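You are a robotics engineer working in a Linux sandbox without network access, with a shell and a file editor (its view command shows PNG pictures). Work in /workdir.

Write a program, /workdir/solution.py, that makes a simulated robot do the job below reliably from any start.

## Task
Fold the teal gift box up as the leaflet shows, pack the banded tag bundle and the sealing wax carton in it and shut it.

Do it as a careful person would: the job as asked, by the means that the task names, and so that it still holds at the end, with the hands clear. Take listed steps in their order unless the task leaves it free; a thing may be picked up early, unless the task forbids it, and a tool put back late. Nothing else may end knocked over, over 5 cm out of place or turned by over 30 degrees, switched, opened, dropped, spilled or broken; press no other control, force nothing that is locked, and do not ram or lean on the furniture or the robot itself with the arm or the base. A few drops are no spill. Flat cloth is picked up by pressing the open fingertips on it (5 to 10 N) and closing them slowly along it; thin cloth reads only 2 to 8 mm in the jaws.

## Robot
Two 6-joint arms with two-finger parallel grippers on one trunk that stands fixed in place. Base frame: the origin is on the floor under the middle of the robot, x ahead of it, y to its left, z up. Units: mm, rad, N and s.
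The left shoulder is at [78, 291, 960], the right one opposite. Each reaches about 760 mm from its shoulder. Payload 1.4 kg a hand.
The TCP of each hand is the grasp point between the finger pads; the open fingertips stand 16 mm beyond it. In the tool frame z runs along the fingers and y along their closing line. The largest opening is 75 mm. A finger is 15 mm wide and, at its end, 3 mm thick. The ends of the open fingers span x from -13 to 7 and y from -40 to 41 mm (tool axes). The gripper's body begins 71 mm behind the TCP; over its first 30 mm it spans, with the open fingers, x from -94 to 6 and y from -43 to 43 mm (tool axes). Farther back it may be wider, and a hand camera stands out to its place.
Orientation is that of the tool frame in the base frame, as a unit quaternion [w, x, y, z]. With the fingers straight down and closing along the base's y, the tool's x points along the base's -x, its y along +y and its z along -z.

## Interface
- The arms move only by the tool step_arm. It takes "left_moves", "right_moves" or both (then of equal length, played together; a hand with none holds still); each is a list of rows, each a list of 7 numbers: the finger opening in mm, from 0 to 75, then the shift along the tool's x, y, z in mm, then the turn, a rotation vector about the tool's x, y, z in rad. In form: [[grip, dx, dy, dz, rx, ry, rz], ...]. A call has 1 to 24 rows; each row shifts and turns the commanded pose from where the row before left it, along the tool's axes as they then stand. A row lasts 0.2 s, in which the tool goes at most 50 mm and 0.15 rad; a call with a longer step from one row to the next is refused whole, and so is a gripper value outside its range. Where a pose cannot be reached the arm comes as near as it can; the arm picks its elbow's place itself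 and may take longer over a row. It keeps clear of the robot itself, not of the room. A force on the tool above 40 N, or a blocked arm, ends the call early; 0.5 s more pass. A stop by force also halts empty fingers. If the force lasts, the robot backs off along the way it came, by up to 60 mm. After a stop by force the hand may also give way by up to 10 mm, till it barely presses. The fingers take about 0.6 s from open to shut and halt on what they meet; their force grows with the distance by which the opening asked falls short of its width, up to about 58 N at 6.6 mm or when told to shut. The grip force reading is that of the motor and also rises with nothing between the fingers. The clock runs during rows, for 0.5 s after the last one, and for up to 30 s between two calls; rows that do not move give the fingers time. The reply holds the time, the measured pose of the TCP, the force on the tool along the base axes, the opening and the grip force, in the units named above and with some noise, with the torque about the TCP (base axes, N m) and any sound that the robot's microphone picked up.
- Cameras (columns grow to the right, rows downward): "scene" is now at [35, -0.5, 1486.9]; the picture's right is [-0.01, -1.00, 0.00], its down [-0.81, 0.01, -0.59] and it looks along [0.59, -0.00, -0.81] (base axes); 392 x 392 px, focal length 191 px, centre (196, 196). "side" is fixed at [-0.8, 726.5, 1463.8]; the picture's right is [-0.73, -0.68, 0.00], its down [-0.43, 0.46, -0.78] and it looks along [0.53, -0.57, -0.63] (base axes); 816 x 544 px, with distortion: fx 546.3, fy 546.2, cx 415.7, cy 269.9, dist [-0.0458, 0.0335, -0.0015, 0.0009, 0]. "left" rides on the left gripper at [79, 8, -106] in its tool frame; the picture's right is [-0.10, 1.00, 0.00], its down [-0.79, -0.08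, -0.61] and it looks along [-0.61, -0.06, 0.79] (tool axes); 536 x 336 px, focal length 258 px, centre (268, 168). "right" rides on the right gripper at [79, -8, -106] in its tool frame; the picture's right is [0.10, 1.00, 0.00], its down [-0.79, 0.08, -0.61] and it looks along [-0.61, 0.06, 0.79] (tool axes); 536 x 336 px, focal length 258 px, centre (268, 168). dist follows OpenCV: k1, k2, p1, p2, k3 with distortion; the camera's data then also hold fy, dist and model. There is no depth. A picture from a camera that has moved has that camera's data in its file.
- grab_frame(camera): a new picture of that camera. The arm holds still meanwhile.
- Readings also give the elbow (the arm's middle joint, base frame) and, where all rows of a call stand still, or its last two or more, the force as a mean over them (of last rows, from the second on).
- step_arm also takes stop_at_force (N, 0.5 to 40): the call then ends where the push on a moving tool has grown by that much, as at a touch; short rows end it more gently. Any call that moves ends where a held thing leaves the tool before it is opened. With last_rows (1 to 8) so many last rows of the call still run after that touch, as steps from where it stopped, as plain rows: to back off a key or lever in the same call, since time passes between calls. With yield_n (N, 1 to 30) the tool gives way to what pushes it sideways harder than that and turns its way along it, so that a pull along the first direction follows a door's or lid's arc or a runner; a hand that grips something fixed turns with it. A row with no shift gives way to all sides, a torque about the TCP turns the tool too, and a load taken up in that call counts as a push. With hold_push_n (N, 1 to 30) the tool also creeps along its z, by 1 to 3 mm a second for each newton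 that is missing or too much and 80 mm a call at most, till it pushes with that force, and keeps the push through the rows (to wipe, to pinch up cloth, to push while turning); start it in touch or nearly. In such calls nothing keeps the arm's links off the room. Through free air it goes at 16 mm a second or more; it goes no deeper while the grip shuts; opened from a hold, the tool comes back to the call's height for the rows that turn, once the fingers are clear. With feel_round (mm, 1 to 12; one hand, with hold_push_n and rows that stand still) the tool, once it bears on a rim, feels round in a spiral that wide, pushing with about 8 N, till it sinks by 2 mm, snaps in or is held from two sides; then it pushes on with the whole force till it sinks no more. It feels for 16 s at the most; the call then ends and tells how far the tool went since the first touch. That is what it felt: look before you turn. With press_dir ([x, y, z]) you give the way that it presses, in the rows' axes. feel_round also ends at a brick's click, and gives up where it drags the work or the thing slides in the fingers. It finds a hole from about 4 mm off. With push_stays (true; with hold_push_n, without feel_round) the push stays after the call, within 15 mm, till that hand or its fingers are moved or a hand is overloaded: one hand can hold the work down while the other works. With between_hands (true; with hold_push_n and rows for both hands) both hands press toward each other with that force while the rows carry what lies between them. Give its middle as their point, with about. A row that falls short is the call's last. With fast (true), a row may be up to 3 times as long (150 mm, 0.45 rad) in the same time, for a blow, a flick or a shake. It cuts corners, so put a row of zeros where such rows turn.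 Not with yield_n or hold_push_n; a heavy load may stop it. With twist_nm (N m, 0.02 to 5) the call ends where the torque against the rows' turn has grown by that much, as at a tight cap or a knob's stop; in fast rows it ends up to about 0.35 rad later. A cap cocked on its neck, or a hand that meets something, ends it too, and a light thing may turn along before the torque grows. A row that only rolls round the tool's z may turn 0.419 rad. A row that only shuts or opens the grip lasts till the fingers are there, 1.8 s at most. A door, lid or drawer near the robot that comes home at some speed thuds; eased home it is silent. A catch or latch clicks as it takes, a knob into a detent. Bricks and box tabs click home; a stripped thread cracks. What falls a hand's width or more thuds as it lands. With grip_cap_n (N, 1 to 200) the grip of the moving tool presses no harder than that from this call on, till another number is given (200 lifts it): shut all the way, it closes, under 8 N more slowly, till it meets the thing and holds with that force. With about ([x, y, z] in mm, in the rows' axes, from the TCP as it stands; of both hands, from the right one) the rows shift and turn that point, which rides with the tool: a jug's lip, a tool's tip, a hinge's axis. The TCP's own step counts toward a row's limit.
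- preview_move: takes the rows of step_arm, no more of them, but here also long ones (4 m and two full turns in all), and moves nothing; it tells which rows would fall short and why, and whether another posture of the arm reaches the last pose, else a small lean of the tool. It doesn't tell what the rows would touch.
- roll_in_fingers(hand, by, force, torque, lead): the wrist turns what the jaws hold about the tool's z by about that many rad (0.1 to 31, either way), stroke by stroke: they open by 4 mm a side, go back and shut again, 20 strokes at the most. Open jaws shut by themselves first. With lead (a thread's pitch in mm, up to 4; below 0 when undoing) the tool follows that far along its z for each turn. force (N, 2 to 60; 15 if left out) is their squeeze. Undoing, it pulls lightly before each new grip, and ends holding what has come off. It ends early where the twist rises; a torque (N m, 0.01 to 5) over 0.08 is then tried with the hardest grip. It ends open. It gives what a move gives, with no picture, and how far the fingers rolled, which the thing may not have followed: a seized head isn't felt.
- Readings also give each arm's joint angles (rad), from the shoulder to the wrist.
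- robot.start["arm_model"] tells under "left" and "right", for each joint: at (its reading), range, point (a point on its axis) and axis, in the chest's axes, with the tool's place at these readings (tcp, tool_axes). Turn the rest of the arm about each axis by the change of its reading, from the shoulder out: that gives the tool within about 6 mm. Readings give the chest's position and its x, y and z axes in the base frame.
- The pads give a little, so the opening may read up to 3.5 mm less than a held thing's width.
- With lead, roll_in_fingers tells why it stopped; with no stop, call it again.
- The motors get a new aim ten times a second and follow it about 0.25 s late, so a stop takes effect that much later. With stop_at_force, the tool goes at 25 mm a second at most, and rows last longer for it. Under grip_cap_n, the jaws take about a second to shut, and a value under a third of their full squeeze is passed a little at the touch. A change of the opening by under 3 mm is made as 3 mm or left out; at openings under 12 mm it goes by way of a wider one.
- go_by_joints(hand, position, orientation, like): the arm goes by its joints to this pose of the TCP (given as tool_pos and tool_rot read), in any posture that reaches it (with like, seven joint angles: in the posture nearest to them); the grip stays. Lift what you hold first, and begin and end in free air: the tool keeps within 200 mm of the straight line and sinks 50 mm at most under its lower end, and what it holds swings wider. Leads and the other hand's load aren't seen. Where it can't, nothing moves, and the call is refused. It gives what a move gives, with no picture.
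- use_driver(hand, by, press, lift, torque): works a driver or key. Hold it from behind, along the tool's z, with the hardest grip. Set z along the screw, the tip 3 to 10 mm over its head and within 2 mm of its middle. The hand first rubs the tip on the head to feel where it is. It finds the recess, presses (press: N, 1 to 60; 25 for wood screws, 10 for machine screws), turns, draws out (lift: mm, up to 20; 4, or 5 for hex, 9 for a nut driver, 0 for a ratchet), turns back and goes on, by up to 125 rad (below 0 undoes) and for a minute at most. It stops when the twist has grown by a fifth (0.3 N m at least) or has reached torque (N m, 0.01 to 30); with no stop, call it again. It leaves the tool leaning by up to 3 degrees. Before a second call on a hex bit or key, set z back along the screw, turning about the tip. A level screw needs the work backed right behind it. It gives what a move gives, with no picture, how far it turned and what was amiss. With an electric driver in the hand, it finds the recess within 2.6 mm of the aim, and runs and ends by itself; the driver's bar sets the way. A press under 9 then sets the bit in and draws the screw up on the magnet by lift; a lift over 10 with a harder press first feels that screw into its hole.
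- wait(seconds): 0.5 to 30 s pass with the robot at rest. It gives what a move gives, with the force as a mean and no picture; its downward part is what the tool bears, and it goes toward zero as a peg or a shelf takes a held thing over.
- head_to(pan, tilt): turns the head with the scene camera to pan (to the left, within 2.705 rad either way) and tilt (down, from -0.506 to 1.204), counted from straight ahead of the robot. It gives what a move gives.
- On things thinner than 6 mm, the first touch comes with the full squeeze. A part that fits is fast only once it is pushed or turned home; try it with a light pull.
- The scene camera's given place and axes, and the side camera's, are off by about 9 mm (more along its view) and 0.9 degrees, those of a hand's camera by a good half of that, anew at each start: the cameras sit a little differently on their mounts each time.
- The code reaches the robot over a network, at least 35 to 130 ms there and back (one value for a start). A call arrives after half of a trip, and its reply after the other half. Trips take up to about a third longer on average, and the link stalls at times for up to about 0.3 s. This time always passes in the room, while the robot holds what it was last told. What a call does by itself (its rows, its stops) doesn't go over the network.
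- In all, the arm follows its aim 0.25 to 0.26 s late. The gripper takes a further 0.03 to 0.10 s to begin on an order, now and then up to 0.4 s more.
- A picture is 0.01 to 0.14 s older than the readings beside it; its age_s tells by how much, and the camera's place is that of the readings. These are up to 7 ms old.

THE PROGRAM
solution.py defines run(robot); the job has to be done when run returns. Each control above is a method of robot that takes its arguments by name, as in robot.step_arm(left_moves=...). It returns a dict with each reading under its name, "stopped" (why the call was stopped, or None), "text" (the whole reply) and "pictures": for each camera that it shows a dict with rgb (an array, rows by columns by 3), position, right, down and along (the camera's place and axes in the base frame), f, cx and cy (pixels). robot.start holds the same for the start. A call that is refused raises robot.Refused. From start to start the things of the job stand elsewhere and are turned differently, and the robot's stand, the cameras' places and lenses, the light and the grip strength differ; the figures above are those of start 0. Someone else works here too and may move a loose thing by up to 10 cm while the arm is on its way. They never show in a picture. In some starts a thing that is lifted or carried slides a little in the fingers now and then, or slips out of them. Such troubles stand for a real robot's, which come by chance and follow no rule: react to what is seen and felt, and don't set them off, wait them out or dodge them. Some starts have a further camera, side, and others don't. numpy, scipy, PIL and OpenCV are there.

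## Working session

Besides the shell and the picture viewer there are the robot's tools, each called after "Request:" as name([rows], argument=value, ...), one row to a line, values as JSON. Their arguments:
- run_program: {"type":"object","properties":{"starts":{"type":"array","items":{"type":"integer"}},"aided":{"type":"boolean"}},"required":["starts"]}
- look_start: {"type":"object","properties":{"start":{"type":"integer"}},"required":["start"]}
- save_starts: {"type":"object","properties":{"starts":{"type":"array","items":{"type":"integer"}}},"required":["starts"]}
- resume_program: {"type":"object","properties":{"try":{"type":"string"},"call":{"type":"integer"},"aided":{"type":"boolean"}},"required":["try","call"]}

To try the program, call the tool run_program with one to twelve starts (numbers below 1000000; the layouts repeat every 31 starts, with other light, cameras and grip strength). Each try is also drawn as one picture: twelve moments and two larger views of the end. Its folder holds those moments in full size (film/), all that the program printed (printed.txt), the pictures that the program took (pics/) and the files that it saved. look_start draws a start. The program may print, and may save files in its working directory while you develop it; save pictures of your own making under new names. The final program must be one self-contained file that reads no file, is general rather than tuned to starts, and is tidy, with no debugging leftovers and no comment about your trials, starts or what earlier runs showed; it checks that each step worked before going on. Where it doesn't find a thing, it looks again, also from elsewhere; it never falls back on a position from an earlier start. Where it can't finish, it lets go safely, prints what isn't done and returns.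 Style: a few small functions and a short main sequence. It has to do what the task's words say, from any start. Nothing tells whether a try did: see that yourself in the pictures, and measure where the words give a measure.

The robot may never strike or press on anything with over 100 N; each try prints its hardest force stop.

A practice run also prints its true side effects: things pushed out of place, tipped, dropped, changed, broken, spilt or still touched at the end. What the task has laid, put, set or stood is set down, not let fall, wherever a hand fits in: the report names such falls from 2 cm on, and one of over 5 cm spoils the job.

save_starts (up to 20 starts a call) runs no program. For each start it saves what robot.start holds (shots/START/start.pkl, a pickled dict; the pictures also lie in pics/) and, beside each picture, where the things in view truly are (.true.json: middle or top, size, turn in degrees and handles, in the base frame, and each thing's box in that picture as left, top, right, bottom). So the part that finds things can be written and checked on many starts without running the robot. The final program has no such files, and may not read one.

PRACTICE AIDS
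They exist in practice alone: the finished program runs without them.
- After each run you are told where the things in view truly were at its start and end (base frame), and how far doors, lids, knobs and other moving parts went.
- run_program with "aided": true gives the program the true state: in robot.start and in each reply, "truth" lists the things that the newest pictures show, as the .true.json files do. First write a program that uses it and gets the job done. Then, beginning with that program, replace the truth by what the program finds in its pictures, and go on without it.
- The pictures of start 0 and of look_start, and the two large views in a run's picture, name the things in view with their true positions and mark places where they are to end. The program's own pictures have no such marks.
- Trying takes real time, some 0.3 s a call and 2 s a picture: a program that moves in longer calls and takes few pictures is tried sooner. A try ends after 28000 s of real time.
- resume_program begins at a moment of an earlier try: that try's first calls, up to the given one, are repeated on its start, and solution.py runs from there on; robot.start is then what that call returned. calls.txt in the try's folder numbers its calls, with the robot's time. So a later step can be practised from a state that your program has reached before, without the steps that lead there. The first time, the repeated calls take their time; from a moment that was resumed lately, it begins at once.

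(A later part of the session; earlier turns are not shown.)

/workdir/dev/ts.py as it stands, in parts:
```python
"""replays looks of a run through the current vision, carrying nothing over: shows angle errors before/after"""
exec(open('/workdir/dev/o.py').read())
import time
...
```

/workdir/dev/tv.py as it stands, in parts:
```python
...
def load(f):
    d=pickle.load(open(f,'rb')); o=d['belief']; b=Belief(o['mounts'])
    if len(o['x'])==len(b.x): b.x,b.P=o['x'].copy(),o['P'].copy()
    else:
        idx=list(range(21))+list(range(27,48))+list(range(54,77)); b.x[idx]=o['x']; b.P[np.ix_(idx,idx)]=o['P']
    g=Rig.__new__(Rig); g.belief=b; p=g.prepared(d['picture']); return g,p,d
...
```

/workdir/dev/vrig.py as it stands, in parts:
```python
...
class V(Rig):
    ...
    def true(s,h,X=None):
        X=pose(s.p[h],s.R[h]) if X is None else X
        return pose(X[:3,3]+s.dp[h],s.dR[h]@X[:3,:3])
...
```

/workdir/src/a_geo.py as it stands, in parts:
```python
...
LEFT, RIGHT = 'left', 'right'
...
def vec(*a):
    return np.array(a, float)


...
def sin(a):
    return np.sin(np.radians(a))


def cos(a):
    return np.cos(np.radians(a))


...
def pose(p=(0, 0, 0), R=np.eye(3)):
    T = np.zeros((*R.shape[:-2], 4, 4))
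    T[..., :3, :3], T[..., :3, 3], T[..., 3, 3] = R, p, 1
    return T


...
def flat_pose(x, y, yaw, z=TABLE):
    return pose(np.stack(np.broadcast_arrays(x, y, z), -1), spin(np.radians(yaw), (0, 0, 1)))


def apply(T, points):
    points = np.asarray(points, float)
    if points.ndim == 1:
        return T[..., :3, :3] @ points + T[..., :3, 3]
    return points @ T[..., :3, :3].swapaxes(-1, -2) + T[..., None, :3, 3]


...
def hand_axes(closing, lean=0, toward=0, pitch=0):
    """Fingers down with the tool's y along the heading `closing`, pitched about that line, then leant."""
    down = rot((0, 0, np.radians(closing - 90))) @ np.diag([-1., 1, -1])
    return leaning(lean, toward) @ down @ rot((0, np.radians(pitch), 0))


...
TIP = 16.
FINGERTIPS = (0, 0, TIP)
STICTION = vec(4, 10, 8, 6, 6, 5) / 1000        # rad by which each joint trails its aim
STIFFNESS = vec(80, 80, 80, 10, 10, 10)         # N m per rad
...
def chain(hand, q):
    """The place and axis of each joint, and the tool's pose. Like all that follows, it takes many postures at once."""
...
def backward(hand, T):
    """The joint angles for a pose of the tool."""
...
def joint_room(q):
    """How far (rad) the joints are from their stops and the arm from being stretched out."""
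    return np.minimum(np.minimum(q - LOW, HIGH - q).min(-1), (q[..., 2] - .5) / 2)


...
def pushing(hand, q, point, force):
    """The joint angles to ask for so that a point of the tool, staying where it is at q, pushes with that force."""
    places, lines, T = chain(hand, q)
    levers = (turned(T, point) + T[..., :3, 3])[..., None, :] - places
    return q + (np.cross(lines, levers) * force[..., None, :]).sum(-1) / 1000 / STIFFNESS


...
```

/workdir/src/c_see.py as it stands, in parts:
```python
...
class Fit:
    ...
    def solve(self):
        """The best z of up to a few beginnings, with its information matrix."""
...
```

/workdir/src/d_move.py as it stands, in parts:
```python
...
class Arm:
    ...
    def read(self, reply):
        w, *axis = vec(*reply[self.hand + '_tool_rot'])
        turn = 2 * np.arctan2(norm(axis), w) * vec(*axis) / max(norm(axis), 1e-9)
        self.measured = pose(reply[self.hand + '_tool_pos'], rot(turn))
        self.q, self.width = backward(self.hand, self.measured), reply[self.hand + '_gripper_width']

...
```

View /workdir/v/out.png

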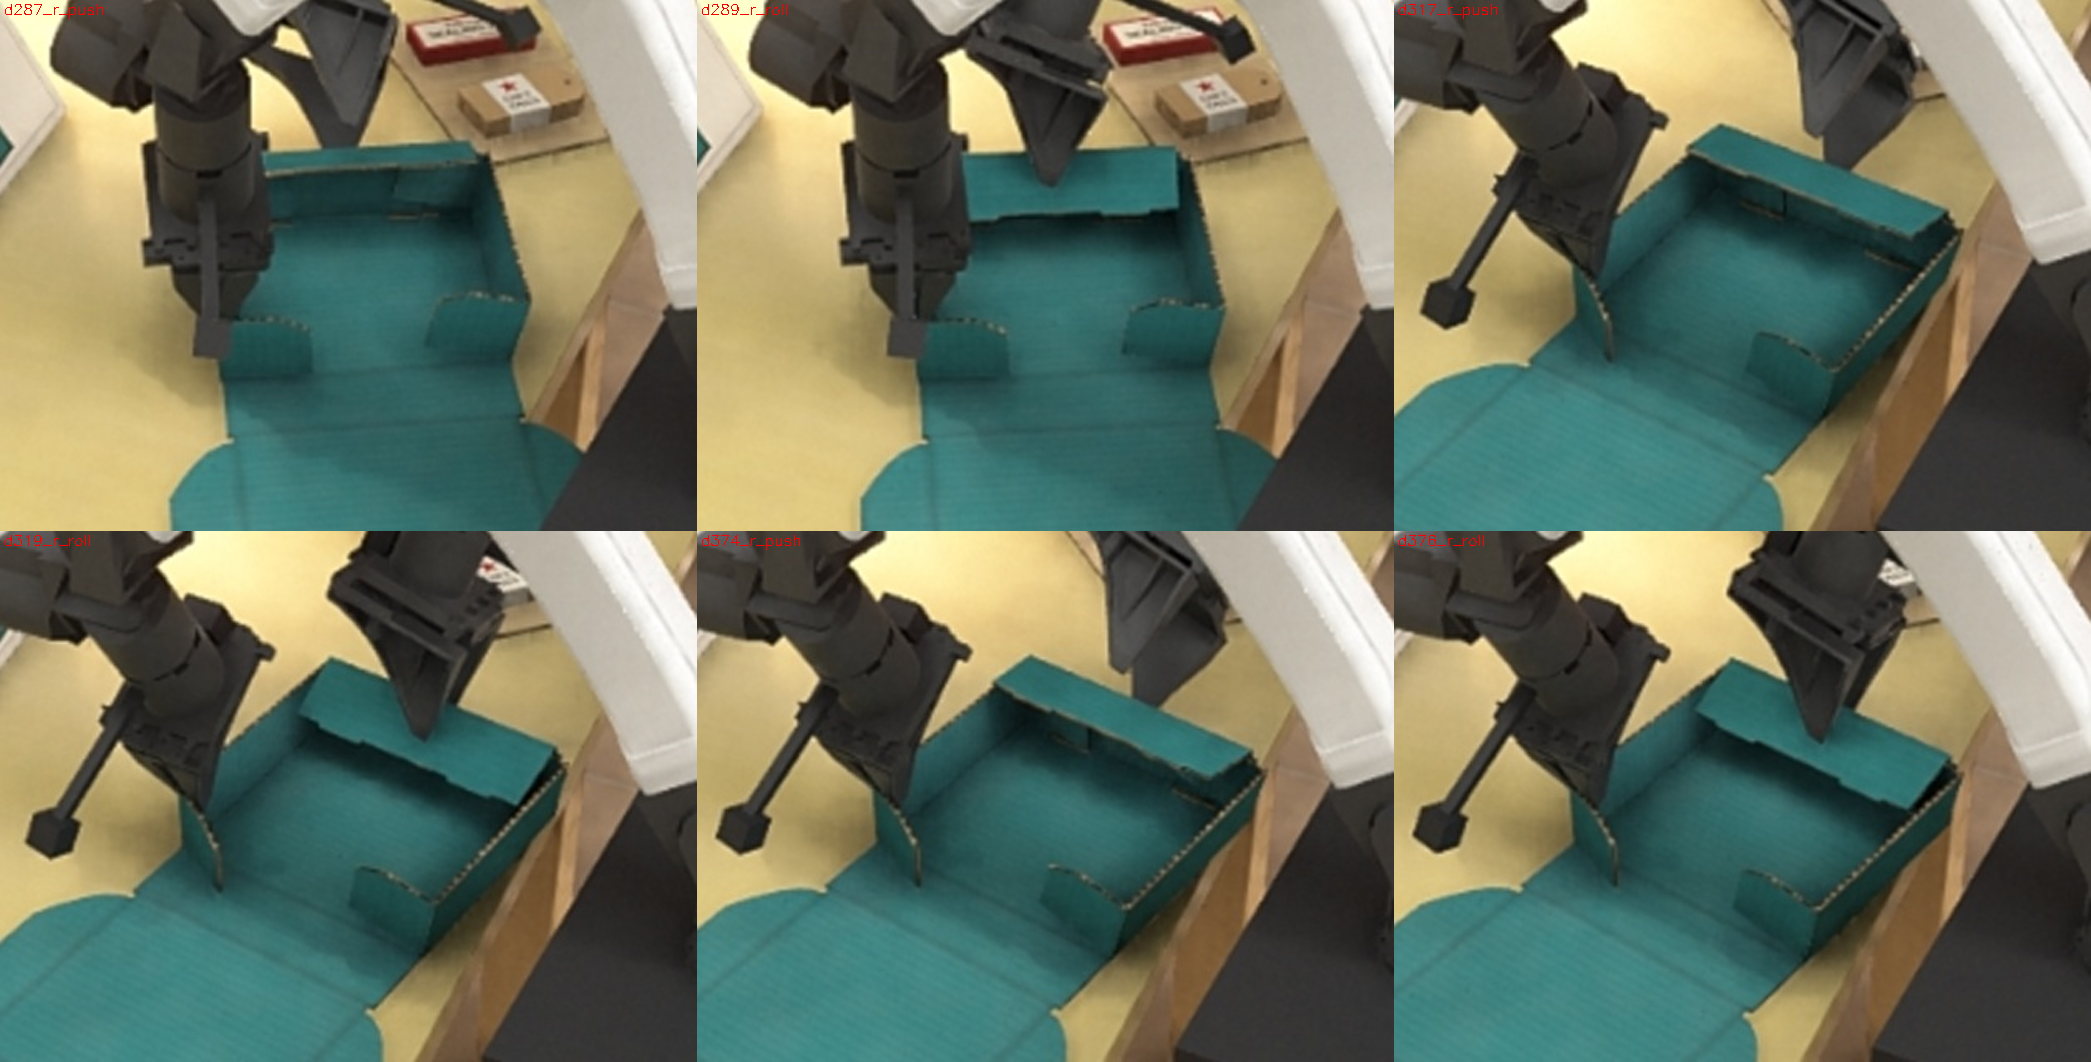

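```bash
cd /workdir; for r in 030 031 032 033 034 035; do echo "=== $r"; ls runs/${r}_start12 | grep -v -E 'jpg|pkl' | tr '\n' ' '; echo; cut -c1-230 runs/${r}_start12/printed.txt | head -60; done 2>/dev/null | head -230
```

```text
=== 030
calls.txt film.png printed.txt solution.py 
200 417s up r e[-9 -0 -2] g75 l e[-7 6 -4] g0 nfe=110 front=95 top=36 inner=22 ffe=112
       front=95 top=36 inner=22 near=74 far=72 nfe=110 ffe=112 F [-7 -11 3]
202 418s over r e[-9 2 -2] g58 l e[-7 8 -4] g0 nfe=115 ffe=114
       front=96 top=37 inner=21 near=72 far=72 nfe=115 ffe=114 F [1 -4 2]
204 421s out r e[-4 5 7] g56 l e[-7 10 -4] g0 nfe=97 front=79 top=50 inner=30 far=73 ffe=98
       front=79 top=50 inner=30 near=74 far=73 nfe=97 ffe=98 F [-0 3 5]
206 422s press12 r e[-6 5 5] g56 l e[-7 9 -5] g0 nfe=101 front=82 inner=33 ffe=102
       front=82 top=49 inner=33 near=75 far=74 nfe=101 ffe=102 F [-2 1 14]
   !208 stopp: stopped in row 2 (right hand): the arm was blocked (hand on something outside); the commanded p
208 424s press20 r e[0 24 11] g55 l e[-5 3 0] g0 near=76 nfe=94 inner=29 ffe=96 box[415 164 6]
       front=80 top=50 inner=29 near=76 far=75 nfe=94 ffe=96 F [2 1 1]
MARK 210 
   !211 stopp: stopped in row 5 (right hand): the arm was blocked (hand on something outside); the commanded p
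211 426s in1 r e[1 35 18] g53 l e[-7 8 0] g0 near=78 top=48 far=76 box[415 177 6]
       front=83 top=48 inner=30 near=78 far=76 nfe=93 ffe=97 F [-0 0 1]
   !214 stopp: stopped in row 5 (right hand): the arm was blocked; the commanded pose is now the measured one
214 428s in2 r e[7 41 23] g48 l e[-7 9 1] g0 near=81 front=85 top=54 inner=32 far=80 ffe=99 box[418 192 7]
       front=85 top=54 inner=32 near=81 far=80 nfe=94 ffe=99 F [-1 1 1]
   !217 stopp: stopped in row 7 (right hand): the arm was blocked (hand on something outside); the commanded p
217 431s low r e[4 34 -5] g40 l e[-9 8 -0] g0 near=89 nfe=89 front=88 top=84 inner=56 far=89 ffe=89 box[421 190 7]
       front=88 top=84 inner=56 near=89 far=89 nfe=89 ffe=89 F [1 2 1]
220 434s 252 r e[-2 29 -8] g21 l e[-8 9 -4] g0 top=87 inner=77 box[421 187 7]
       front=89 top=87 inner=77 near=89 far=89 nfe=90 ffe=90 F [-2 -2 4]
223 437s shut r e[-1 32 -10] g15 l e[-7 8 -4] g0 top=74 inner=97
       front=89 top=74 inner=97 near=89 far=89 nfe=90 ffe=90 F [1 -1 2]
226 439s off r e[-13 -3 -14] g30 near=78 nfe=80 front=58 top=49 inner=52 far=77 ffe=81 box[420 179 6]
229 440s 
MARK 229 
real 175
=== 031
calls.txt film.png printed.txt solution.py 
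full 10.4 55.8 [-1.0, -1.2, 2.1] [417.0, 94.9, 773.8] [89.7, 70.0, 108.2] {'stopped': None}
open 29.6 0.0 [-1.2, -2.8, 2.2] [409.8, 87.3, 768.0] [89.8, 69.6, 108.5] {'stopped': None}
=== 032
calls.txt film.png printed.txt solution.py 
full 10.4 55.8 [-1.0, -1.2, 2.0] [417.0, 94.9, 773.8] [89.7, 70.0, 108.2] []
[{'name': 'teal gift box', 'centre': [421.0, 186.0, 751.0], 'size': [188.0, 173.0, 3.0], 'yaw': 6.0, 'tilt': 0, 'foot_top_z': [750.0, 753.0]}, {'name': 'teal gift box inner wall', 'centre': [430.0, 107.0, 780.0], 'handles': [[430.
wiggle 8.8 48.9 [-6.7, -8.6, 3.5] [416.0, 89.7, 773.8] [89.7, 75.2, 105.1] []
down 8.8 47.2 [-9.3, -6.7, 10.3] [416.8, 89.9, 773.7] [89.8, 75.1, 105.2] []
up 8.8 48.3 [9.8, 12.3, 2.2] [416.0, 89.5, 774.6] [89.7, 74.8, 105.5] []
open 30.0 0.0 [4.3, 3.8, -1.8] [390.4, 81.0, 774.4] [89.7, 74.7, 104.2] []
mid 8.8 56.5 [2.7, 3.5, 0.9] [389.8, 85.2, 774.7] [89.7, 75.8, 104.5] []
rise 8.0 56.3 [3.4, 4.8, -1.0] [363.6, 81.6, 816.3] [89.8, 75.6, 104.7] []
press 8.4 55.4 [-11.7, -6.9, 17.6] [368.4, 81.5, 814.2] [90.5, 72.9, 107.3] []
rise 8.0 56.2 [5.6, 4.7, -6.3] [361.1, 80.8, 816.5] [90.1, 65.8, 113.5] []
=== 033
calls.txt film.png printed.txt solution.py 
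full 10.4 55.8 [-1.0, -1.2, 2.0] [417.0, 94.9, 773.8] [89.7, 70.0, 108.2] ["right joints allow a turn about the tool's z of", 'chest position', 'chest axes', 'head pan, tilt', 'stops so far', 'truth', 'pictures'] 956
wiggle 8.8 48.9 [-6.7, -8.6, 3.5] [416.0, 89.7, 773.8] [89.7, 75.2, 105.1] ["right joints allow a turn about the tool's z of", 'chest position', 'chest axes', 'head pan, tilt', 'stops so far', 'truth', 'pictures'] 884
time: 441.6
left_tool_pos: [397.1, 203.8, 766.1]
left_tool_rot: [0.114, 0.112, 0.962, -0.219]
left_wrist_force: [1.0, 3.1, 20.2]
left_wrist_torque: [-0.02, 0.16, -0.01]
left_gripper_width: 0.0
left_gripper_force: 42.9
left_joint angles: [0.082, 0.576, 0.0, 2.061, 0.272, 1.124, -0.096]
left_elbow: [222.9, 287.1, 1181.1]
right_tool_pos: [416.0, 89.7, 773.8]
right_tool_rot: [0.18, -0.073, 0.981, 0.006]
right_wrist_force: [-6.7, -8.6, 3.5]
right_wrist_torque: [-0.42, -0.67, 0.15]
right_gripper_width: 8.8
right_gripper_force: 48.9
right_joint angles: [0.857, 1.084, 0.0, 0.998, 0.791, 1.815, 0.675]
right_elbow: [226.1, -108.9, 1084.0]
right joints allow a turn about the tool's z of: [1.222, -2.793]
chest position: [-0.3, -0.0, 960.1]
chest axes: [[1.0, 0.0, 0.0003], [0.0, 1.0, 0.0001], [-0.0003, -0.0001, 1.0]]
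head pan, tilt: [-0.052, 1.007]
stops so far: 9, the hardest at 41 N
open 30.0 0.0 [-4.2, -5.8, -1.5] [411.2, 84.7, 844.4] [89.7, 75.0, 103.9] ["right joints allow a turn about the tool's z of", 'chest position', 'chest axes', 'head pan, tilt', 'stops so far', 'truth', 'pictures'] 882
centre 30.0 0.2 [-7.0, -10.4, -0.4] [415.9, 91.2, 850.0] [89.7, 75.0, 103.9] ["right joints allow a turn about the tool's z of", 'chest position', 'chest axes', 'head pan, tilt', 'stops so far', 'truth', 'pictures'] 885
centre 30.0 0.0 [-0.7, -1.2, 1.2] [415.4, 89.8, 839.7] [89.7, 75.0, 103.9] ["right joints allow a turn about the tool's z of", 'chest position', 'chest axes', 'head pan, tilt', 'stops so far', 'truth', 'pictures'] 882
press 30.0 0.0 [0.9, 4.6, 11.6] [416.0, 89.6, 826.0] [90.1, 80.5, 98.6] ["right joints allow a turn about the tool's z of", 'chest position', 'chest axes', 'head pan, tilt', 'heard', 'stops so far', 'truth', 'pictures'] 900
press 30.0 0.3 [-6.0, -1.8, 20.1] [414.9, 90.6, 824.4] [90.5, 83.9, 95.3] ["right joints allow a turn about the tool's z of", 'chest position', 'chest axes', 'head pan, tilt', 'stops so far', 'truth', 'pictures'] 883
rise 30.0 0.0 [-6.0, -8.1, -0.3] [418.3, 88.4, 847.3] [89.5, 84.2, 95.0] ["right joints allow a turn about the tool's z of", 'chest position', 'chest axes', 'head pan, tilt', 'stops so far', 'truth', 'pictures'] 884
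=== 034
calls.txt film.png fit177.png fit211.png printed.txt solution.py 
roll (0, -20, 0, np.float64(0.21), 21)
pinch far (40, -30, 0, -8) r0.31 c20 G52
174 378s pinch l e[-9 12 -19] g2 far=81 box[403 152 5]
  177 look r 27/148 BAD d[0.0 0.0 0.0]
178 383s land r e[-20 -18 -12] g75 
   touch -10.8 -> -2.5
MARK 178 
179 388s first r e[-10 25 17] g75 l e[-1 7 -18] g2 far=83 box[401 155 3]
       front=0 top=47 inner=24 near=77 far=83 nfe=68 ffe=64 F [-1 -3 -0] [-1 5 13]
181 390s again r e[-13 33 25] g75 l e[-1 6 -18] g2 top=36 inner=18
       front=-0 top=36 inner=18 near=77 far=83 nfe=68 ffe=64 F [-5 -3 2] [1 6 13]
183 393s over r e[-27 -9 -27] g53 l e[-0 9 -19] g2 
       front=-0 top=36 inner=18 near=77 far=83 nfe=68 ffe=64 F [-4 -2 8] [-2 1 14]
MARK 185 
       front=0 top=36 inner=18 near=77 far=74 nfe=68 ffe=64 F [-2 -2 8] [3 -0 -1]
pinch near (-40, 30, 1, 0) r0.27 c21 G64
191 403s pinch l e[-1 7 -4] g2 near=90 far=74
       front=-0 top=36 inner=18 near=90 far=74 nfe=68 ffe=64 F [-2 0 7] [-1 -0 18]
MARK 192 
193 405s ease r e[-15 18 0] g53 l e[-1 3 -4] g2 
       front=-0 top=36 inner=18 near=90 far=74 nfe=68 ffe=64 F [0 1 -1] [-2 4 18]
196 409s down r e[-9 12 -10] g20 l e[-0 6 -4] g2 
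       front=0 top=36 inner=18 near=90 far=74 nfe=67 ffe=64 F [-5 -7 3] [-0 -0 18]
199 410s shut r e[-6 0 -10] g0 l e[-1 6 -4] g2 
       front=0 top=36 inner=18 near=90 far=74 nfe=67 ffe=64 F [-3 -2 2] [1 1 19]
201 413s wiggle r e[-5 -6 -10] g0 l e[-1 6 -4] g2 
       front=-0 top=36 inner=18 near=90 far=74 nfe=67 ffe=64 F [3 5 2] [0 -0 19]
204 414s off r e[-4 -8 -13] g40 
       front=-0 top=36 inner=18 near=78 far=74 nfe=67 ffe=64 F [-0 1 -2] [-0 -0 -2]
MARK 208 
click (1, -20, 0, np.float64(0.22))
212 428s click r e[-30 -33 -50] g36 near=80 nfe=60 box[396 155 3]
       front=-0 top=36 inner=18 near=78 far=74 nfe=60 ffe=64 F [2 2 -2] [0 0 -1]
MARK 214 
real 348
=== 035
calls.txt film.png fit244.png fit245.png fit248.png fit253.png fit259.png fit263.png fit270.png fit274.png fit279.png fit285.png fit289.png fit296.png printed.txt solution.py 
   !238 stopp: stopped in row 1 (left hand): the force on the tool changed by as much as was asked; the comman
   !239 stopp: stopped in row 1 (right hand): the force on the tool changed by as much as was asked; the comma
244 462s near=89 nfe=90 front=90 top=84 inner=95 far=89
253 479s far wing (0, 0, 1, 34, 52) w67 g59/13 F24 a1 | tilt g34/0 F4 a20 fw=20 box[415 177 9]
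259 500s far wing (0, 0, 1, 46, 52) w67 g66/15 F23 a21 | tilt g15/2 F7 a110 | over g2/36 F18 a138 fw=78 box[416 173 9]
MARK 259 
264 506s land l e[-10 1 -3] g74 
265 508s close l e[-3 2 -3] g26 fw=139
266 508s 1.2 
267 512s more l e[4 1 5] g8 fw=146
268 512s 27.8 
270 514s fw=84
MARK 270 
279 532s flap (0, 0, 0, 34, 52) w67 g66/14 F24 a0 | tilt g41/0 F6 a22 flap=22
285 553s flap (0, 0, 0, 46, 52) w66 g66/16 F26 a22 | tilt g2/55 F7 a135 | over g2/34 F12 a143 flap=80 box[412 180 9]
MARK 285 
290 559s land l e[-0 -4 -2] g74 
291 561s close l e[1 3 -2] g25 flap=132
292 561s 0.2 
293 565s more l e[1 9 4] g9 flap=148
294 565s 34.1 
296 567s flap=85
MARK 296 
real 536
```

```bash
cd /workdir; cat dev/ops2.py | cut -c1-220 | head -120
```

```text
def tip_corners(w): return np.array([(x,s*(w/2+t),TIP) for x in(-8,7) for s in(-1,1) for t in(0,3)])
def touched(g,hand,height=0):
    b=g.belief; arm=g.arms[hand]; low=lambda x: apply(b.tool(hand,arm.q,x),tip_corners(arm.width))[:,2].min()-TABLE
    was=low(b.x); b.learn(low,height,1); print(f'   touch {was:.1f} -> {low(b.x):.1f}')
def show(g,names=('front','top','inner','near','far','near front ear','far front ear')):
    g.picture('scene'); t=g.robot.angles(); print('      ',' '.join(f'{ABB[n]}={t[n]:.0f}' for n in names),'F',fmt(g.reply['right_wrist_force'],0),fmt(g.reply['left_wrist_force'],0))
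def pinch_aims(name,angle,along,pitch,flip,tilt,press):
    origin,out,L=FLAT[name]; F=flat_pose(*origin,out,0); s=-1 if flip else 1; dz=7.5*abs(sin(pitch))
    at=lambda x,z,w,pace=30,push=0: Aim((x,along,z+dz),hand_axes(180*flip,tilt,0,pitch*s),w,pace=pace,push=(0,0,-push)).seen_from(F)
    out=20*cos(angle)
    return dict(above=at(out,68,45),down=at(out,16,45,20),shut=at(1,16,0),press=at(1,16,0,push=press))
def best_pinch(g,hand,name,busy,press=20):
    ang=g.belief.angles(); best=(-1e9,)
    for along,pitch,flip,tilt in product((-40,-20,0,20,40),range(-30,31,10),(0,1),(0,-8)):
        A=pinch_aims(name,ang[name],along,pitch,flip,tilt,press); r=room(g,hand,[A['above'],A['down'],A['press']])
        if r<.02: continue
        c=clear(g,[A['down']],(name,'base')); G=min(gap(arm_of(g,hand,A[k]),busy) for k in('above','press'))
        s=min(r,.15)*30+min(c,10)*.5-abs(pitch)*.04-abs(along)*.01+tilt*.2+min(G-60,0)*.5
        if s>best[0]: best=(s,A,f'pinch {name} {along,pitch,flip,tilt} r{r:.2f} c{c:.0f} G{G:.0f}')
    print(best[2]); return best[1]
def pinch(g,hand,A):
    g.travel(hand,A['above'],68); g.go({hand:[A['above'],A['down']]}); g.go({hand:[A['shut']]},grip_cap_n=30); g.go({hand:[A['press']]},tag='pinch')
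def unpinch(g,hand,A):
    g.go({hand:[A['shut'],A['down'],A['down'],A['above']]},grip_cap_n=200)
def roll_aims(along,pitch,flip):
    F=flat_pose(along,0,90,0); s=-1 if flip else 1; dz=7.5*abs(sin(pitch))
    def at(v,z,lean,w,push=(0,0),pace=12,order=None,roll=0):
        return Aim((v,0,z+dz),hand_axes(180*flip,lean,0,pitch*s),w if order is None else order,(0,-s*w/2,TIP),(push[0],0,push[1]),pace).seen_from(F)
    def arc(a,r,rest,off=0):
        f=(6.4*max(min(a-rest,.6*a),0)+2.5*max(a-70,0))/r; d=HALF+off
        return at(-86.6-r*cos(a)-d*sin(a),max(HALF+r*sin(a)-d*cos(a),2),50,75,(f*sin(a),f*cos(a)))
    return dict(above=at(-165,60,50,75,pace=40),land=[at(-160,12,50,75,pace=25),at(-160,2,50,75,(0,-5),5)],
        first=[at(-142,2,50,75,(1,-1))]+[arc(a,50,0) for a in(15,35,55,75,90)]+still(arc(90,50,0),6),
        again=[arc(60,50,60).but(pace=25),arc(40,50,60,12).but(pace=25),arc(45,31,50,8).but(pace=25)]+[arc(a,31,50) for a in(60,75,90)],
        over=[at(-88,31,50,56,(9,0))]*2+[at(-88,31,40,55,(7,-3)),at(-88,27,31,54,(2,-12))],
        ease=[at(-88,31,36,54,(7,-2))]+still(at(-88,31,36,54,(7,-2)),2),
        down=[at(-88,26,28,51,(6,-9)),at(-88,18,18,43,(5,-10)),at(-88,13,8,31,(4,-7)),at(-88,12,2,20,(3,-4))],
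        shut=[at(-88,12,0,9,(0,-2),order=0)],
        wiggle=[at(-88,12,a,9,(0,-2),20,0) for a in(7,-7,0)],
        off=[at(-103,13,0,40)]*2+[at(-103,75,0,40,pace=30)])
def roll(g,hand=RIGHT,stop=None):
    b=g.belief; other=OTHER[hand]; c=[]; ang=b.angles()
    for along,pitch,flip in product((0,-12,12),range(-40,41,10),(0,1)):
        A=roll_aims(along,pitch,flip); r=room(g,hand,[A['above']]+[A[k][-1] for k in('land','again','over','down','shut','off')])
        if r>.05:
            cl=clear(g,[A['down'][-1]],('base','front','top','inner'),{'near front ear':90,'far front ear':90,'near':85,'far':85})
            c.append((min(r,.15)-abs(pitch)*.003+min(cl,8)*.01-abs(along)*.0005,along,pitch,flip,round(r,2),round(cl)))
    print('roll',max(c)[1:]); plan=max(c)[1:4]; A=roll_aims(*plan)
    busy=np.vstack([arm_of(g,hand,A[k][-1]) for k in('again','over','down','shut')])
    H=best_pinch(g,other,'far',busy); pinch(g,other,H)
    g.travel(hand,A['above']); g.go({hand:[A['above']]}); b.unsettle(2,1); g.look(hand)
    g.go({hand:A['land']},tag='land',grip_cap_n=200); touched(g,hand); g.mark()
    def both(k,**kw):
        aims=A[k]; h=H['press']; g.go({hand:aims,other:[h.but(push=h.push-a.push*(1,1,0)*.7) for a in aims]},tag=k,**kw); show(g)
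    for k in('first','again','over'): both(k)
    g.picture(hand); g.mark()
    unpinch(g,other,H); show(g); H=best_pinch(g,other,'near',busy); pinch(g,other,H); show(g); g.mark()
    for k in('ease','down'): both(k); g.picture(hand)
    both('shut',grip_cap_n=200); both('wiggle'); g.picture(hand)
    g.go({hand:A['off']},tag='off'); unpinch(g,other,H); g.park(other); show(g); g.mark()
def click(g,hand=RIGHT):
    best=(-1e9,)
    for flip,pitch,lean in product((0,1),range(-30,31,10),range(-30,31,10)):
        a=Aim((0,-83,56),hand_axes(180*flip,lean,0,pitch),36,push=(0,0,-16),pace=8); r=room(g,hand,[a,a.shifted(0,0,25).but(push=(0,0,0))])
        s=min(r,.12)*300-abs(pitch)*.5-abs(lean)*1.5
        if s>best[0]: best=(s,a,(flip,pitch,lean,round(r,2)))
    print('click',best[2]); a=best[1]; up=a.shifted(0,0,22).but(push=(0,0,0),pace=30)
    g.travel(hand,up,78); g.go({hand:[up]}); g.belief.unsettle(3,2); g.look(hand)
    g.go({hand:[up,a.but(push=(0,0,0)),a]+still(a,3)},tag='click'); g.go({hand:[up]}); show(g)
```

```bash
cd /workdir; for r in 024 025; do echo "=== $r"; cut -c1-200 runs/${r}_start12/printed.txt | head -50; done; for s in 12 2 0 5 9 19 27 14 6; do echo "--- $s"; sed -n '/== fold top/,/MARK fold/p' runs/050_start$s/log.txt | grep -o -E '(^[0-9]+ [0-9]+s +l [a-z+]+|top=[-0-9]+|inner=[-0-9]+|g[0-9]+/[0-9]+)' | tr '\n' ' ' | sed -E 's/[0-9]+ [0-9]+s +l //g; s/above\+land g[0-9/]+//g; s/level g[0-9/]+//g' | cut -c1-420; echo; done
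```

```text
=== 024
133 279s inner (0, 0, 1, 30, 52) w67 g65/14 F23 a0 | tilt g17/0 F4 a1 ffe=62 box[414 195 8]
138 294s inner (0, 0, 1, 30, 52) w67 g66/10 F23 a0 | tilt g35/0 F4 a5 top=4 far=71 ffe=55 box[413 210 7]
143 308s inner (0, 0, 1, 30, 52) w67 g66/12 F22 a5 | tilt g44/9 F7 a39 top=8 inner=2 box[411 220 7]
MARK 143 
roll (0, -30, 0, np.float64(0.15810072862721003), np.float64(21.636610445153735))
hold (0, 40) (0, 15, -50) r0.47 c35 G61
  149 look r 1/121 BAD d[0.0 0.0 0.0]
151 319s land r e[-12 -15 -9] g0 
152 321s under r e[-10 -26 -16] g0 
153 323s up r e[-4 13 16] g0 nfe=85 front=79 top=14 inner=5 far=66 ffe=85 box[413 244 12]
154 324s up ff[1.3 3.2 -4.7] r e[-3 1 3] g0 nfe=80 front=68 top=11 ffe=79
155 325s up ff[2.1 2.8 -5.5] r e[-7 -17 -26] g0 nfe=68 front=44 ffe=65
156 326s up ff[4.1 8.0 2.4] r e[4 11 5] g0 nfe=83 front=75 ffe=82
MARK 156 
158 328s open r e[-12 4 -2] g48 top=13
160 330s lean r e[-13 -2 -12] g48 nfe=93 front=90 ffe=93
162 333s level r e[-13 6 2] g48 near=66 nfe=142 front=106 top=26 inner=10 far=64 ffe=137
164 335s down r e[-11 18 18] g33 near=60 nfe=152 front=111 top=40 far=60 ffe=151
166 338s shut r e[-6 37 32] g0 near=50 nfe=157 front=120 inner=4 far=49 ffe=157
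168 339s off r e[-6 -6 -4] g40 near=60 nfe=97 front=88 top=30 far=57 ffe=98
173 347s nfe=90 front=75 ffe=89 box[411 257 11]
MARK 173 
real 456
=== 025
141 293s inner (0, 0, 1, 34, 52) w67 g66/13 F24 a0 | tilt g29/0 F3 a0 box[413 195 7]
146 306s inner (0, 0, 1, 34, 52) w67 g66/14 F22 a0 | tilt g38/0 F6 a7 top=6 box[412 200 7]
151 323s inner (0, 0, 1, 46, 52) w70 g70/14 F24 a7 | tilt g40/8 F5 a57 top=17 inner=3 box[410 212 7]
156 339s inner (0, 0, 1, 46, 52) w70 g69/16 F23 a20 | tilt g34/7 F8 a79 top=25 inner=10 box[408 228 6]
   !159 stopp: stopped in row 7 (left hand): the held thing left the tool; the commanded pose is now the measu
163 359s inner (0, 0, 1, 46, 52) w70 g31/15 F24 a49 | tilt g4/24 F2 a114 | over g4/32 F17 a131 top=47 inner=24 far=67 box[413 246 5]
MARK 163 
169 370s carry near [0, 0, 1] g2 [418 153 5] near=78 box[414 152 5]
MARK 169 
roll (12, -20, 0, np.float64(0.16), 13)
hold (-30, 60) (60, 15, -50) r0.47 c10 G63
  175 look r 21/166 BAD d[0.0 0.0 0.0]
177 383s land r e[-5 -17 -1] g75 
MARK 177 
178 386s up r e[0 15 13] g75 l e[-5 6 -5] g0 near=71 nfe=119 front=98 top=34 inner=20 ffe=118
180 388s over r e[-4 14 12] g44 l e[-5 8 -5] g0 near=69 ffe=120
182 390s level r e[1 15 18] g41 l e[-5 8 -5] g0 nfe=126 front=99 top=36 inner=27 far=70 ffe=126
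184 393s down r e[0 17 44] g37 l e[-4 9 -5] g0 near=73 nfe=134 top=38 inner=33 far=72 ffe=135
186 395s shut r e[6 25 49] g0 l e[-5 9 -5] g0 nfe=139 top=50 inner=22 far=74 ffe=139
188 396s off r e[-0 -4 -0] g40 nfe=92 front=77 inner=24 far=71 ffe=94
193 404s nfe=79 front=68 inner=26 ffe=81 box[414 159 6]
MARK 193 
real 780
--- 12
 grip g69/15 fold+free g75/0 top=13       grip g69/15 inner=2 fold+free g75/0 top=22       grip g70/9 fold+free g75/0 top=41 inner=4  fold+more+free g75/0 top=52  fold+more+free g75/0 top=70 

--- 2
      grip g66/13 fold+free g75/0 top=2 inner=14       grip g66/9 fold+free g75/0 inner=28  grip g24/10 top=16 inner=66 fold+free g75/0 top=31 inner=32 

--- 0
      grip g72/14 fold+free g75/0 top=14 inner=3       grip g71/8 fold+free g75/0 top=25  grip g42/6 top=46 inner=14 fold+free g75/0 top=51 inner=7  fold+more+free g75/0 top=71 

--- 5
      grip g64/8 fold+free g75/0 top=2 inner=12       grip g65/8 fold+free g74/0 inner=22       grip g68/8 fold+free g75/0 top=5 inner=41  fold+more+free g75/0 inner=76 

--- 9
      grip g66/15 fold+free g75/0       grip g66/15 fold+free g75/0       grip g66/15 fold+free g75/0 inner=13 top=3       grip g68/9 fold+free g75/0 inner=30 top=5  grip g29/4 inner=63 top=16 fold+free g75/0 inner=32 top=34 

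--- 19
above+down+hold g0/37 above+down+hold g0/37  grip g66/10 fold+free g75/0 top=5 inner=9       grip g71/11 fold+free g75/0 inner=25  grip g31/4 top=20 inner=56 fold+free g75/0 top=36 inner=28 

--- 27
above+down+hold g0/34 above+down+hold g0/35       grip g68/8 fold+free g75/0 top=12 inner=2       grip g69/11 fold+free g75/0 top=22  grip g46/15 inner=8 fold+free g75/0 inner=30  fold+more+free g75/0 top=44 inner=34 

--- 14
above+down+hold g0/42 above+down+hold g0/42  grip g69/12 fold+free g74/0 inner=12 top=6  grip g70/8 fold+free g75/0 inner=32 top=8  fold+more+free g75/0 inner=58 

--- 6
      grip g68/15 fold+free g75/0 top=3 inner=18       grip g70/12 inner=19 fold+free g75/0 inner=41  fold+more+free g75/0 top=5 inner=75 
```

```bash
which gcc cc g++ clang tcc rustc go; python3 -c "import numba" ; python3 -c "import mujoco"; python3 -V; nproc
```

```text
Python 3.13.15
2
which: no gcc in (/usr/local/sbin:/usr/local/bin:/usr/sbin:/usr/bin:/sbin:/bin)
which: no cc in (/usr/local/sbin:/usr/local/bin:/usr/sbin:/usr/bin:/sbin:/bin)
which: no g++ in (/usr/local/sbin:/usr/local/bin:/usr/sbin:/usr/bin:/sbin:/bin)
which: no clang in (/usr/local/sbin:/usr/local/bin:/usr/sbin:/usr/bin:/sbin:/bin)
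which: no tcc in (/usr/local/sbin:/usr/local/bin:/usr/sbin:/usr/bin:/sbin:/bin)
which: no rustc in (/usr/local/sbin:/usr/local/bin:/usr/sbin:/usr/bin:/sbin:/bin)
which: no go in (/usr/local/sbin:/usr/local/bin:/usr/sbin:/usr/bin:/sbin:/bin)
Traceback (most recent call last):
  File "<string>", line 1, in <module>
    import numba
ModuleNotFoundError: No module named 'numba'
```

```bash
cd /workdir
python3 - <<'E'
import json
t=json.load(open('/workdir/shots/5/pics/000_scene.true.json')) if __import__('os').path.exists('/workdir/shots/5/pics/000_scene.true.json') else None
import glob
print(glob.glob('/workdir/shots/5/*'))
E
```

```text
['/workdir/shots/5/start.pkl', '/workdir/shots/5/pics']
```

```bash
cd /workdir; cat > dev/rsim.py <<'E'
"""quasi-static batch simulation of the roll (dev only). x inward, z up from the front hinge axis, u lateral."""
import numpy as np,sys
exec(open('/workdir/src/a_geo.py').read())
D=np.pi/180
PL=[(413,133,0),(360,170,0),(420,120,-15),(380,150,20),(450,110,5),(400,190,-10)]
def tool_of(place,x,z,tilt,w,pitch):
    B=flat_pose(*place)@flat_pose(0,-86.6,90,0); R=hand_axes(0,tilt,0,pitch); pt=vec(0,-w/2,TIP)
    return B@pose(vec(x,0,z+1.4)-R@pt,R),pt,B
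def best_pitch(place,W):
    return max(range(-40,41,10),key=lambda p:min(min(joint_room(backward(RIGHT,tool_of(place,*w[:4],p)[0])) for w in W),.14)-.002*abs(p))
def scen(n,seed=0,splits=((30,30),),**kw):
    r=np.random.default_rng(seed); S={}
    sp=np.array(splits,float)[np.arange(n)%len(splits)]; S['split']=np.arange(n)%len(splits)
    S['t0'],S['i0']=(sp+r.normal(0,2.5,(n,2))).T; S['vt']=sp[:,0]<10; S['vi']=sp[:,1]<10
    S['f0']=r.uniform(42,54,n); S['s0']=r.uniform(78,81,n); S['e0']=r.uniform(72,84,n)
    S['mu']=r.uniform(.35,.45,n); S['muf']=r.uniform(.85,1.3,n); S['k']=r.uniform(.8,1.2,(n,7))*r.uniform(.9,1.1,(n,1))
    S['dx']=r.normal(0,2.5,n); S['dz']=r.normal(0,2.5,n); S['dth']=r.normal(0,1,n)*D; S['st']=r.uniform(.7,1.4,(n,6)); S['pl']=r.integers(0,len(PL),n)
    S['held']=np.ones(n,bool)
    for k,v in kw.items(): S[k]=S[k]*0+v
    return S
def simulate(W,S,dt=.04,trace=False):
    """W rows: x,z,tilt,w,Fx,Fz,cap,duration"""
    W=np.array(W,float); n=len(S['mu']); ts=np.r_[0,np.cumsum(W[1:,7])]; T=np.arange(0,ts[-1]+.6,dt)
    rowsT=np.arange(0,T[-1]+.4,.2); path=np.array([np.interp(rowsT,ts,W[:,k]) for k in range(7)]).T
    QW=[];QC=[];JJ=[]
    for place in PL:
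        pitch=best_pitch(place,W); qs=[];cs=[];js=[];slack=np.zeros(6)
        for x,z,tilt,w,fx,fz,_ in path:
            Tt,pt,B=tool_of(place,x,z,tilt,w,pitch); q=backward(RIGHT,Tt)
            if qs: slack=np.clip(slack+(q-qs[-1])/.002,-1,1)
            qs.append(q); cs.append(pushing(RIGHT,q,pt,B[:3,:3]@vec(fx,0,fz))-q+STICTION*slack)
            pl,ln,_=chain(RIGHT,q); v=np.cross(ln,apply(Tt,FINGERTIPS)-pl)@B[:3,:3]; js.append([v[:,0],v[:,2],-(ln@B[:3,1])])
        QW.append(qs);QC.append(cs);JJ.append(js)
    def ip(A):
        A=np.array(A); k=T/.2; i=k.astype(int); f=(k-i).reshape(-1,*[1]*(A.ndim-2)); return A[:,i]*(1-f)+A[:,i+1]*f
    QW,QC,JJ=ip(QW),ip(QC),ip(JJ); P=ip([path])[0]
    # dofs: f t i sA eA sB eB | dq6 | w
    q=np.zeros((n,14)); q[:,:7]=np.c_[S['f0'],S['t0'],S['i0'],np.where(S['held'],89,81),S['e0'],S['s0'],S['e0']]*D; q[:,13]=P[0,3]
    K=vec(6.4,3.1,3.1,5.7,1.3,5.7,1.3)*S['k']/D; band=vec(5,6,6,8.5,8,8.5,8)*D; fr=K*band
    rest=q[:,:7]-band; rest[:,[3,5]]=72.5*D; virgin=np.c_[S['vt'],S['vi']]; rest[:,1:3][virgin]=0
    KP=STIFFNESS*1000; fj=KP*STICTION*S['st']; v=np.zeros((n,14)); out=[]; ar=np.arange(n)
    KN=60.; L=vec(51,6.7,47.7); lam=None
    for k in range(len(T)):
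        x,z,tilt,w,_,_,cap=P[k]; J3=JJ[S['pl'],k]; qdot=(QW[S['pl'],k]-QW[S['pl'],max(k-1,0)])/dt
        def centre(p): return vec(p[0]+p[3]/2*cos(p[2]),p[1]+p[3]/2*sin(p[2]),p[2]*D)
        hw=centre(P[max(k-1,0)]); hv=(centre(P[k])-hw)/dt
        h=hw+np.c_[S['dx'],S['dz'],S['dth']]+(J3@q[:,7:13,None])[...,0]
        ang=np.cumsum(q[:,:3],1); d=np.stack([-np.cos(ang),np.sin(ang)],-1); H=np.concatenate([np.zeros((n,1,2)),np.cumsum(d*L[:,None],1)],1)
        def chainJ(p,j):       # velocity (x,z) of a point on panel j
            J=np.zeros((n,2,14))
            for m in range(j+1): r=p-H[:,m]; J[:,0,m]=r[:,1]; J[:,1,m]=-r[:,0]
            return J
        jaw=np.c_[np.cos(h[:,2]),np.sin(h[:,2])]; up=np.c_[-jaw[:,1],jaw[:,0]]
        def handJ(p,s):
            r=p-h[:,:2]; J=np.zeros((n,2,14)); J[:,0,7:13]=J3[:,0]-r[:,1:]*J3[:,2]; J[:,1,7:13]=J3[:,1]+r[:,:1]*J3[:,2]; J[:,:,13]=s*jaw/2
            return J,hv[:2]+hv[2]*np.c_[-r[:,1],r[:,0]]
        C=[]
        def near(p,j):
            a=np.clip(((p-H[:,j])*d[:,j]).sum(1),0,L[j]); c=H[:,j]+a[:,None]*d[:,j]; e=p-c; r=norm(e,axis=1)+1e-9; return c,e/r[:,None],r
        def add(gap_,nn,J2,v0,mu,Ju=None):
            tt=np.c_[-nn[:,1],nn[:,0]]; R=np.stack([nn,tt],1)
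            C.append((gap_,np.concatenate([R@J2,np.zeros((n,1,14)) if Ju is None else Ju[:,None]],1),np.c_[(R@v0[...,None])[...,0],np.zeros(n)],mu))
        for b in(3,5):
            s,e=q[:,b],q[:,b+1]; rad=np.c_[np.cos(s),0*s,np.sin(s)]; inn=np.c_[-np.sin(s),0*s,np.cos(s)]; X=vec(0,1,0)   # (u out,x,z)
            al=-np.cos(e)[:,None]*X+np.sin(e)[:,None]*inn; no=np.sin(e)[:,None]*X+np.cos(e)[:,None]*inn
            for (a,l,o),js in(((49.3,37.7,1.4),(1,2)),((49.3,37.7,-1.4),(0,1,2)),((39.5,58,-1.4),(0,)),((4,58,-1.4),(0,))):
                p3=a*rad+l*al+o*no+3.3*X; Je=np.zeros((n,3,14)); Je[:,0,b]=-p3[:,2]; Je[:,2,b]=p3[:,0]; Je[:,:,b+1]=l*no-o*al
                for j in js:
                    c,nn,r=near(p3[:,1:],j); inw=np.c_[d[:,j,1],-d[:,j,0]]; sg=np.where(((nn*inw).sum(1)<-.99)&(r<4),-1,1)
                    add(sg*r-1.4,nn*sg[:,None],Je[:,1:]-chainJ(c,j),np.zeros((n,2)),S['mu'],Je[:,0])
        for s in(-1,1):
            tip=h[:,:2]+s*jaw*(q[:,13:]/2+1.)+up*1.
            for j in range(3):
                c,nn,r=near(tip,j); Jh,v0=handJ(c,s); add(r-2.4,nn,Jh-chainJ(c,j),v0,S['muf'])
                p=H[:,j+1]; a=((p-tip)*up).sum(1); g=((tip-p)*jaw).sum(1)*s-2.4
                Jh,v0=handJ(p,s); add(np.where((a>0)&(g>-2.5),g,9),s*jaw,Jh-chainJ(p,j),v0,S['muf'])
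        G=np.stack([c[0] for c in C],1); J=np.stack([c[1] for c in C],1); V0=np.stack([c[2] for c in C],1); MU=np.stack([c[3] for c in C],1)
        act=(G<2.5).any(0); G,J,V0,MU=G[:,act],J[:,act],V0[:,act],MU[:,act]
        Kh=K.copy(); Kh[:,1:3]=np.where(virgin,K[:,1:3]*4,K[:,1:3])
        Q=np.zeros((n,14)); Kd=np.zeros((n,14)); Q[:,:7]=-Kh*(q[:,:7]-rest); Kd[:,:7]=Kh
        Q[:,7:13]=KP*(QC[S['pl'],k]-q[:,7:13]); Kd[:,7:13]=KP
        def stop(i,lim,kk,on):
            on=on&(q[:,i]+v[:,i]*dt>lim); Q[:,i]-=on*kk*(q[:,i]-lim); Kd[:,i]+=on*kk
        stop(0,90.5*D,3e4,(q[:,3]>86*D)|(q[:,5]>86*D)); stop(3,92*D,2e4,True); stop(5,92*D,2e4,True); stop(1,135*D,1e4,True); stop(2,135*D,1e4,True)
        Q[:,3]-=S['held']*5e3*(q[:,3]-90*D); Kd[:,3]+=S['held']*5e3
        fw=8.8*(w-q[:,13]); Q[:,13]=np.clip(fw,-cap,60)/1.; Kd[:,13]=np.where(fw>-cap,8.8,0)
        damp=np.r_[K[0]*.04,KP*.05,.15]*np.ones((n,1))
        for it in range(9):
            vc=(J@v[:,None,:,None])[...,0]+V0; g=G+vc[...,0]*dt; N=np.maximum(-g,0)*KN
            lam=N if it==0 else .5*(lam+N)
            on=(g<0)|(lam>.02)&(g<.02); ct=MU*lam/np.maximum(np.hypot(vc[...,1],vc[...,2]),.15)
            Wt=np.stack([on*KN*dt,ct,ct],-1); rhs=np.stack([on*KN*-G,0*G,0*G],-1)-Wt*V0
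            Jf=J.reshape(n,-1,14); A=(Jf*Wt.reshape(n,-1,1)).swapaxes(1,2)@Jf; b=Q+(rhs.reshape(n,1,-1)@Jf)[:,0]
            dg=damp+Kd*dt; dg[:,:7]+=fr/np.maximum(abs(v[:,:7]),.004); cj=fj/np.maximum(abs(v[:,7:13]+qdot),.001); dg[:,7:13]+=cj; b[:,7:13]-=cj*qdot
            A[:,range(14),range(14)]+=dg; v=np.linalg.solve(A,b[...,None])[...,0]
        q=q+v*dt; q[:,13]=np.maximum(q[:,13],0)
        virgin=virgin&(abs(q[:,1:3]-rest[:,1:3])<17*D)
        grow=np.maximum(.5*q[:,:7]-rest,0)*dt/1.5; grow[:,1:3][virgin]=0; rest=rest+grow
        o=h[:,:2]-jaw*q[:,13:]/2
        out.append(np.c_[q[:,:7]/D,o,h[:,2]/D,q[:,13],-Q[:,13]])
    return T,np.array(out),ts
def good(o): e=o[-1]; return (e[:,0]>84)&(e[:,1]+e[:,2]>160)&(e[:,4]<97)&(e[:,6]<97)
def show(T,o,ts,k):
    for t in list(ts)+[T[-1]]:
        r=o[min(np.searchsorted(T,t),len(T)-1),k]; print(f'{t:4.1f} f{r[0]:3.0f} t{r[1]:3.0f} i{r[2]:3.0f} sA{r[3]:3.0f} eA{r[4]:4.0f} sB{r[5]:3.0f} eB{r[6]:4.0f} o({r[7]:.0f},{r[8]:.0f}) th{r[9]:.0f} w{r[10]:.0f} G{r[11]:.0f}')
def report(W,S,splits):
    T,o,ts=simulate(W,S); g=good(o); e=o[-1]
    lock=~g&(e[:,5]<85)&(e[:,6]<100)&(e[:,10]>18); esc=~g&((e[:,4]>=100)|(e[:,6]>=100))
    print(' | '.join(f'{sp} {g[S["split"]==k].mean():.2f} L{lock[S["split"]==k].mean():.1f} E{esc[S["split"]==k].mean():.1f}' for k,sp in enumerate(splits)),f'all {g.mean():.2f}',flush=True); return T,o,ts
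def behind(a,r): return -r*cos(a)-1.4*sin(a),r*sin(a)-1.4*cos(a)
E
cat > /tmp/r1.py <<'E'
import sys,time; sys.path.insert(0,'/workdir/dev'); from rsim import *
# run 050's path
def bf(a,r,F,tilt=55,w=75,dur=.4): return (*behind(a,r),tilt,w,F*sin(a),F*cos(a),32,dur)
F=(6.4*40+70)/35
W=[(behind(48,35)[0]-12,behind(48,35)[1]-2,55,75,0,0,32,0)]+[bf(50+40*t,35,F*t) for t in(0,.33,.67,1)]+[bf(90,35,F+3)]
W+=[(-1.4,z-1.4,tilt,w,sh*F+2,-dn,32,.6) for z,tilt,w,sh,dn in((35,60,58,1,0),(33,46,51,.9,3),(32,34,46,.7,9),(27,28,42,.6,11),(22,22,37,.55,11),(18,18,24,.45,8),(17,8,15,.3,4))]
W+=[(-1.4,15,0,0,2,-2,58,.8)]
sp=((4,75),(25,60),(33,32),(45,30),(58,28),(70,5))
S=scen(72,0,sp); t=time.time(); T,o,ts=report(W,S,sp); print(time.time()-t); show(T,o,ts,0); show(T,o,ts,2)
E
python3 /tmp/r1.py
```

```text
(4, 75) 0.67 L0.1 E0.0 | (25, 60) 0.83 L0.0 E0.2 | (33, 32) 1.00 L0.0 E0.0 | (45, 30) 1.00 L0.0 E0.0 | (58, 28) 1.00 L0.0 E0.0 | (70, 5) 1.00 L0.0 E0.0 all 0.92
2.261981725692749
 0.0 f 50 t  2 i 75 sA 89 eA  73 sB 77 eB  76 o(-40,23) th54 w75 G-0
 0.4 f 50 t  1 i 75 sA 89 eA  73 sB 77 eB  76 o(-29,27) th54 w75 G-0
 0.8 f 56 t  1 i 74 sA 89 eA  73 sB 76 eB  78 o(-22,30) th54 w75 G1
 1.2 f 70 t  1 i 74 sA 89 eA  75 sB 75 eB  83 o(-14,34) th54 w75 G2
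 1.6 f 83 t  1 i 74 sA 88 eA  84 sB 75 eB  87 o(-6,36) th54 w75 G3
 2.0 f 89 t  0 i 73 sA 88 eA  89 sB 75 eB  90 o(-2,37) th54 w75 G3
 2.6 f 90 t -0 i 72 sA 88 eA  90 sB 75 eB  93 o(-0,37) th59 w59 G17
 3.2 f 90 t -0 i 71 sA 89 eA  90 sB 75 eB  93 o(-0,37) th47 w51 G8
 3.8 f 90 t  2 i 83 sA 89 eA  89 sB 76 eB  93 o(-1,36) th35 w47 G10
 4.4 f 90 t  3 i 91 sA 89 eA  89 sB 78 eB  93 o(-1,36) th29 w43 G11
 5.0 f 90 t  5 i100 sA 89 eA  89 sB 80 eB  91 o(-1,36) th23 w38 G11
 5.6 f 90 t  6 i115 sA 89 eA  89 sB 81 eB  89 o(-0,36) th19 w27 G31
 6.2 f 90 t 10 i127 sA 89 eA  90 sB 81 eB  89 o(-0,35) th9 w21 G32
 7.0 f 90 t 30 i136 sA 89 eA  89 sB 82 eB  90 o(-0,35) th1 w10 G58
 7.6 f 90 t 41 i137 sA 89 eA  90 sB 83 eB  90 o(-0,35) th0 w7 G58
 0.0 f 51 t 32 i 33 sA 89 eA  77 sB 78 eB  78 o(-38,22) th54 w75 G-0
 0.4 f 51 t 32 i 33 sA 89 eA  77 sB 78 eB  77 o(-27,25) th54 w75 G-0
 0.8 f 57 t 31 i 33 sA 89 eA  77 sB 77 eB  79 o(-21,28) th54 w75 G1
 1.2 f 73 t 31 i 33 sA 89 eA  77 sB 76 eB  84 o(-11,33) th54 w75 G2
 1.6 f 85 t 30 i 33 sA 89 eA  89 sB 76 eB  89 o(-5,34) th54 w75 G3
 2.0 f 90 t 26 i 31 sA 89 eA  90 sB 76 eB  96 o(-1,34) th54 w75 G3
 2.6 f 90 t 26 i 31 sA 89 eA  90 sB 76 eB  96 o(-0,35) th59 w59 G17
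 3.2 f 90 t 28 i 38 sA 89 eA  90 sB 76 eB  98 o(-0,34) th47 w52 G10
 3.8 f 90 t 32 i 53 sA 89 eA  90 sB 78 eB 100 o(-0,34) th35 w47 G10
 4.4 f 90 t 36 i 59 sA 89 eA  90 sB 81 eB 101 o(-0,34) th29 w43 G10
 5.0 f 90 t 45 i 62 sA 89 eA  90 sB 83 eB  94 o(-1,34) th23 w38 G9
 5.6 f 87 t 46 i 85 sA 89 eA  89 sB 84 eB  89 o(-2,33) th19 w26 G23
 6.2 f 88 t 46 i107 sA 89 eA  89 sB 85 eB  89 o(-2,33) th9 w17 G26
 7.0 f 90 t 50 i130 sA 89 eA  89 sB 86 eB  90 o(-1,33) th1 w7 G58
 7.6 f 90 t 50 i130 sA 89 eA  89 sB 86 eB  90 o(-1,33) th0 w7 G58
```

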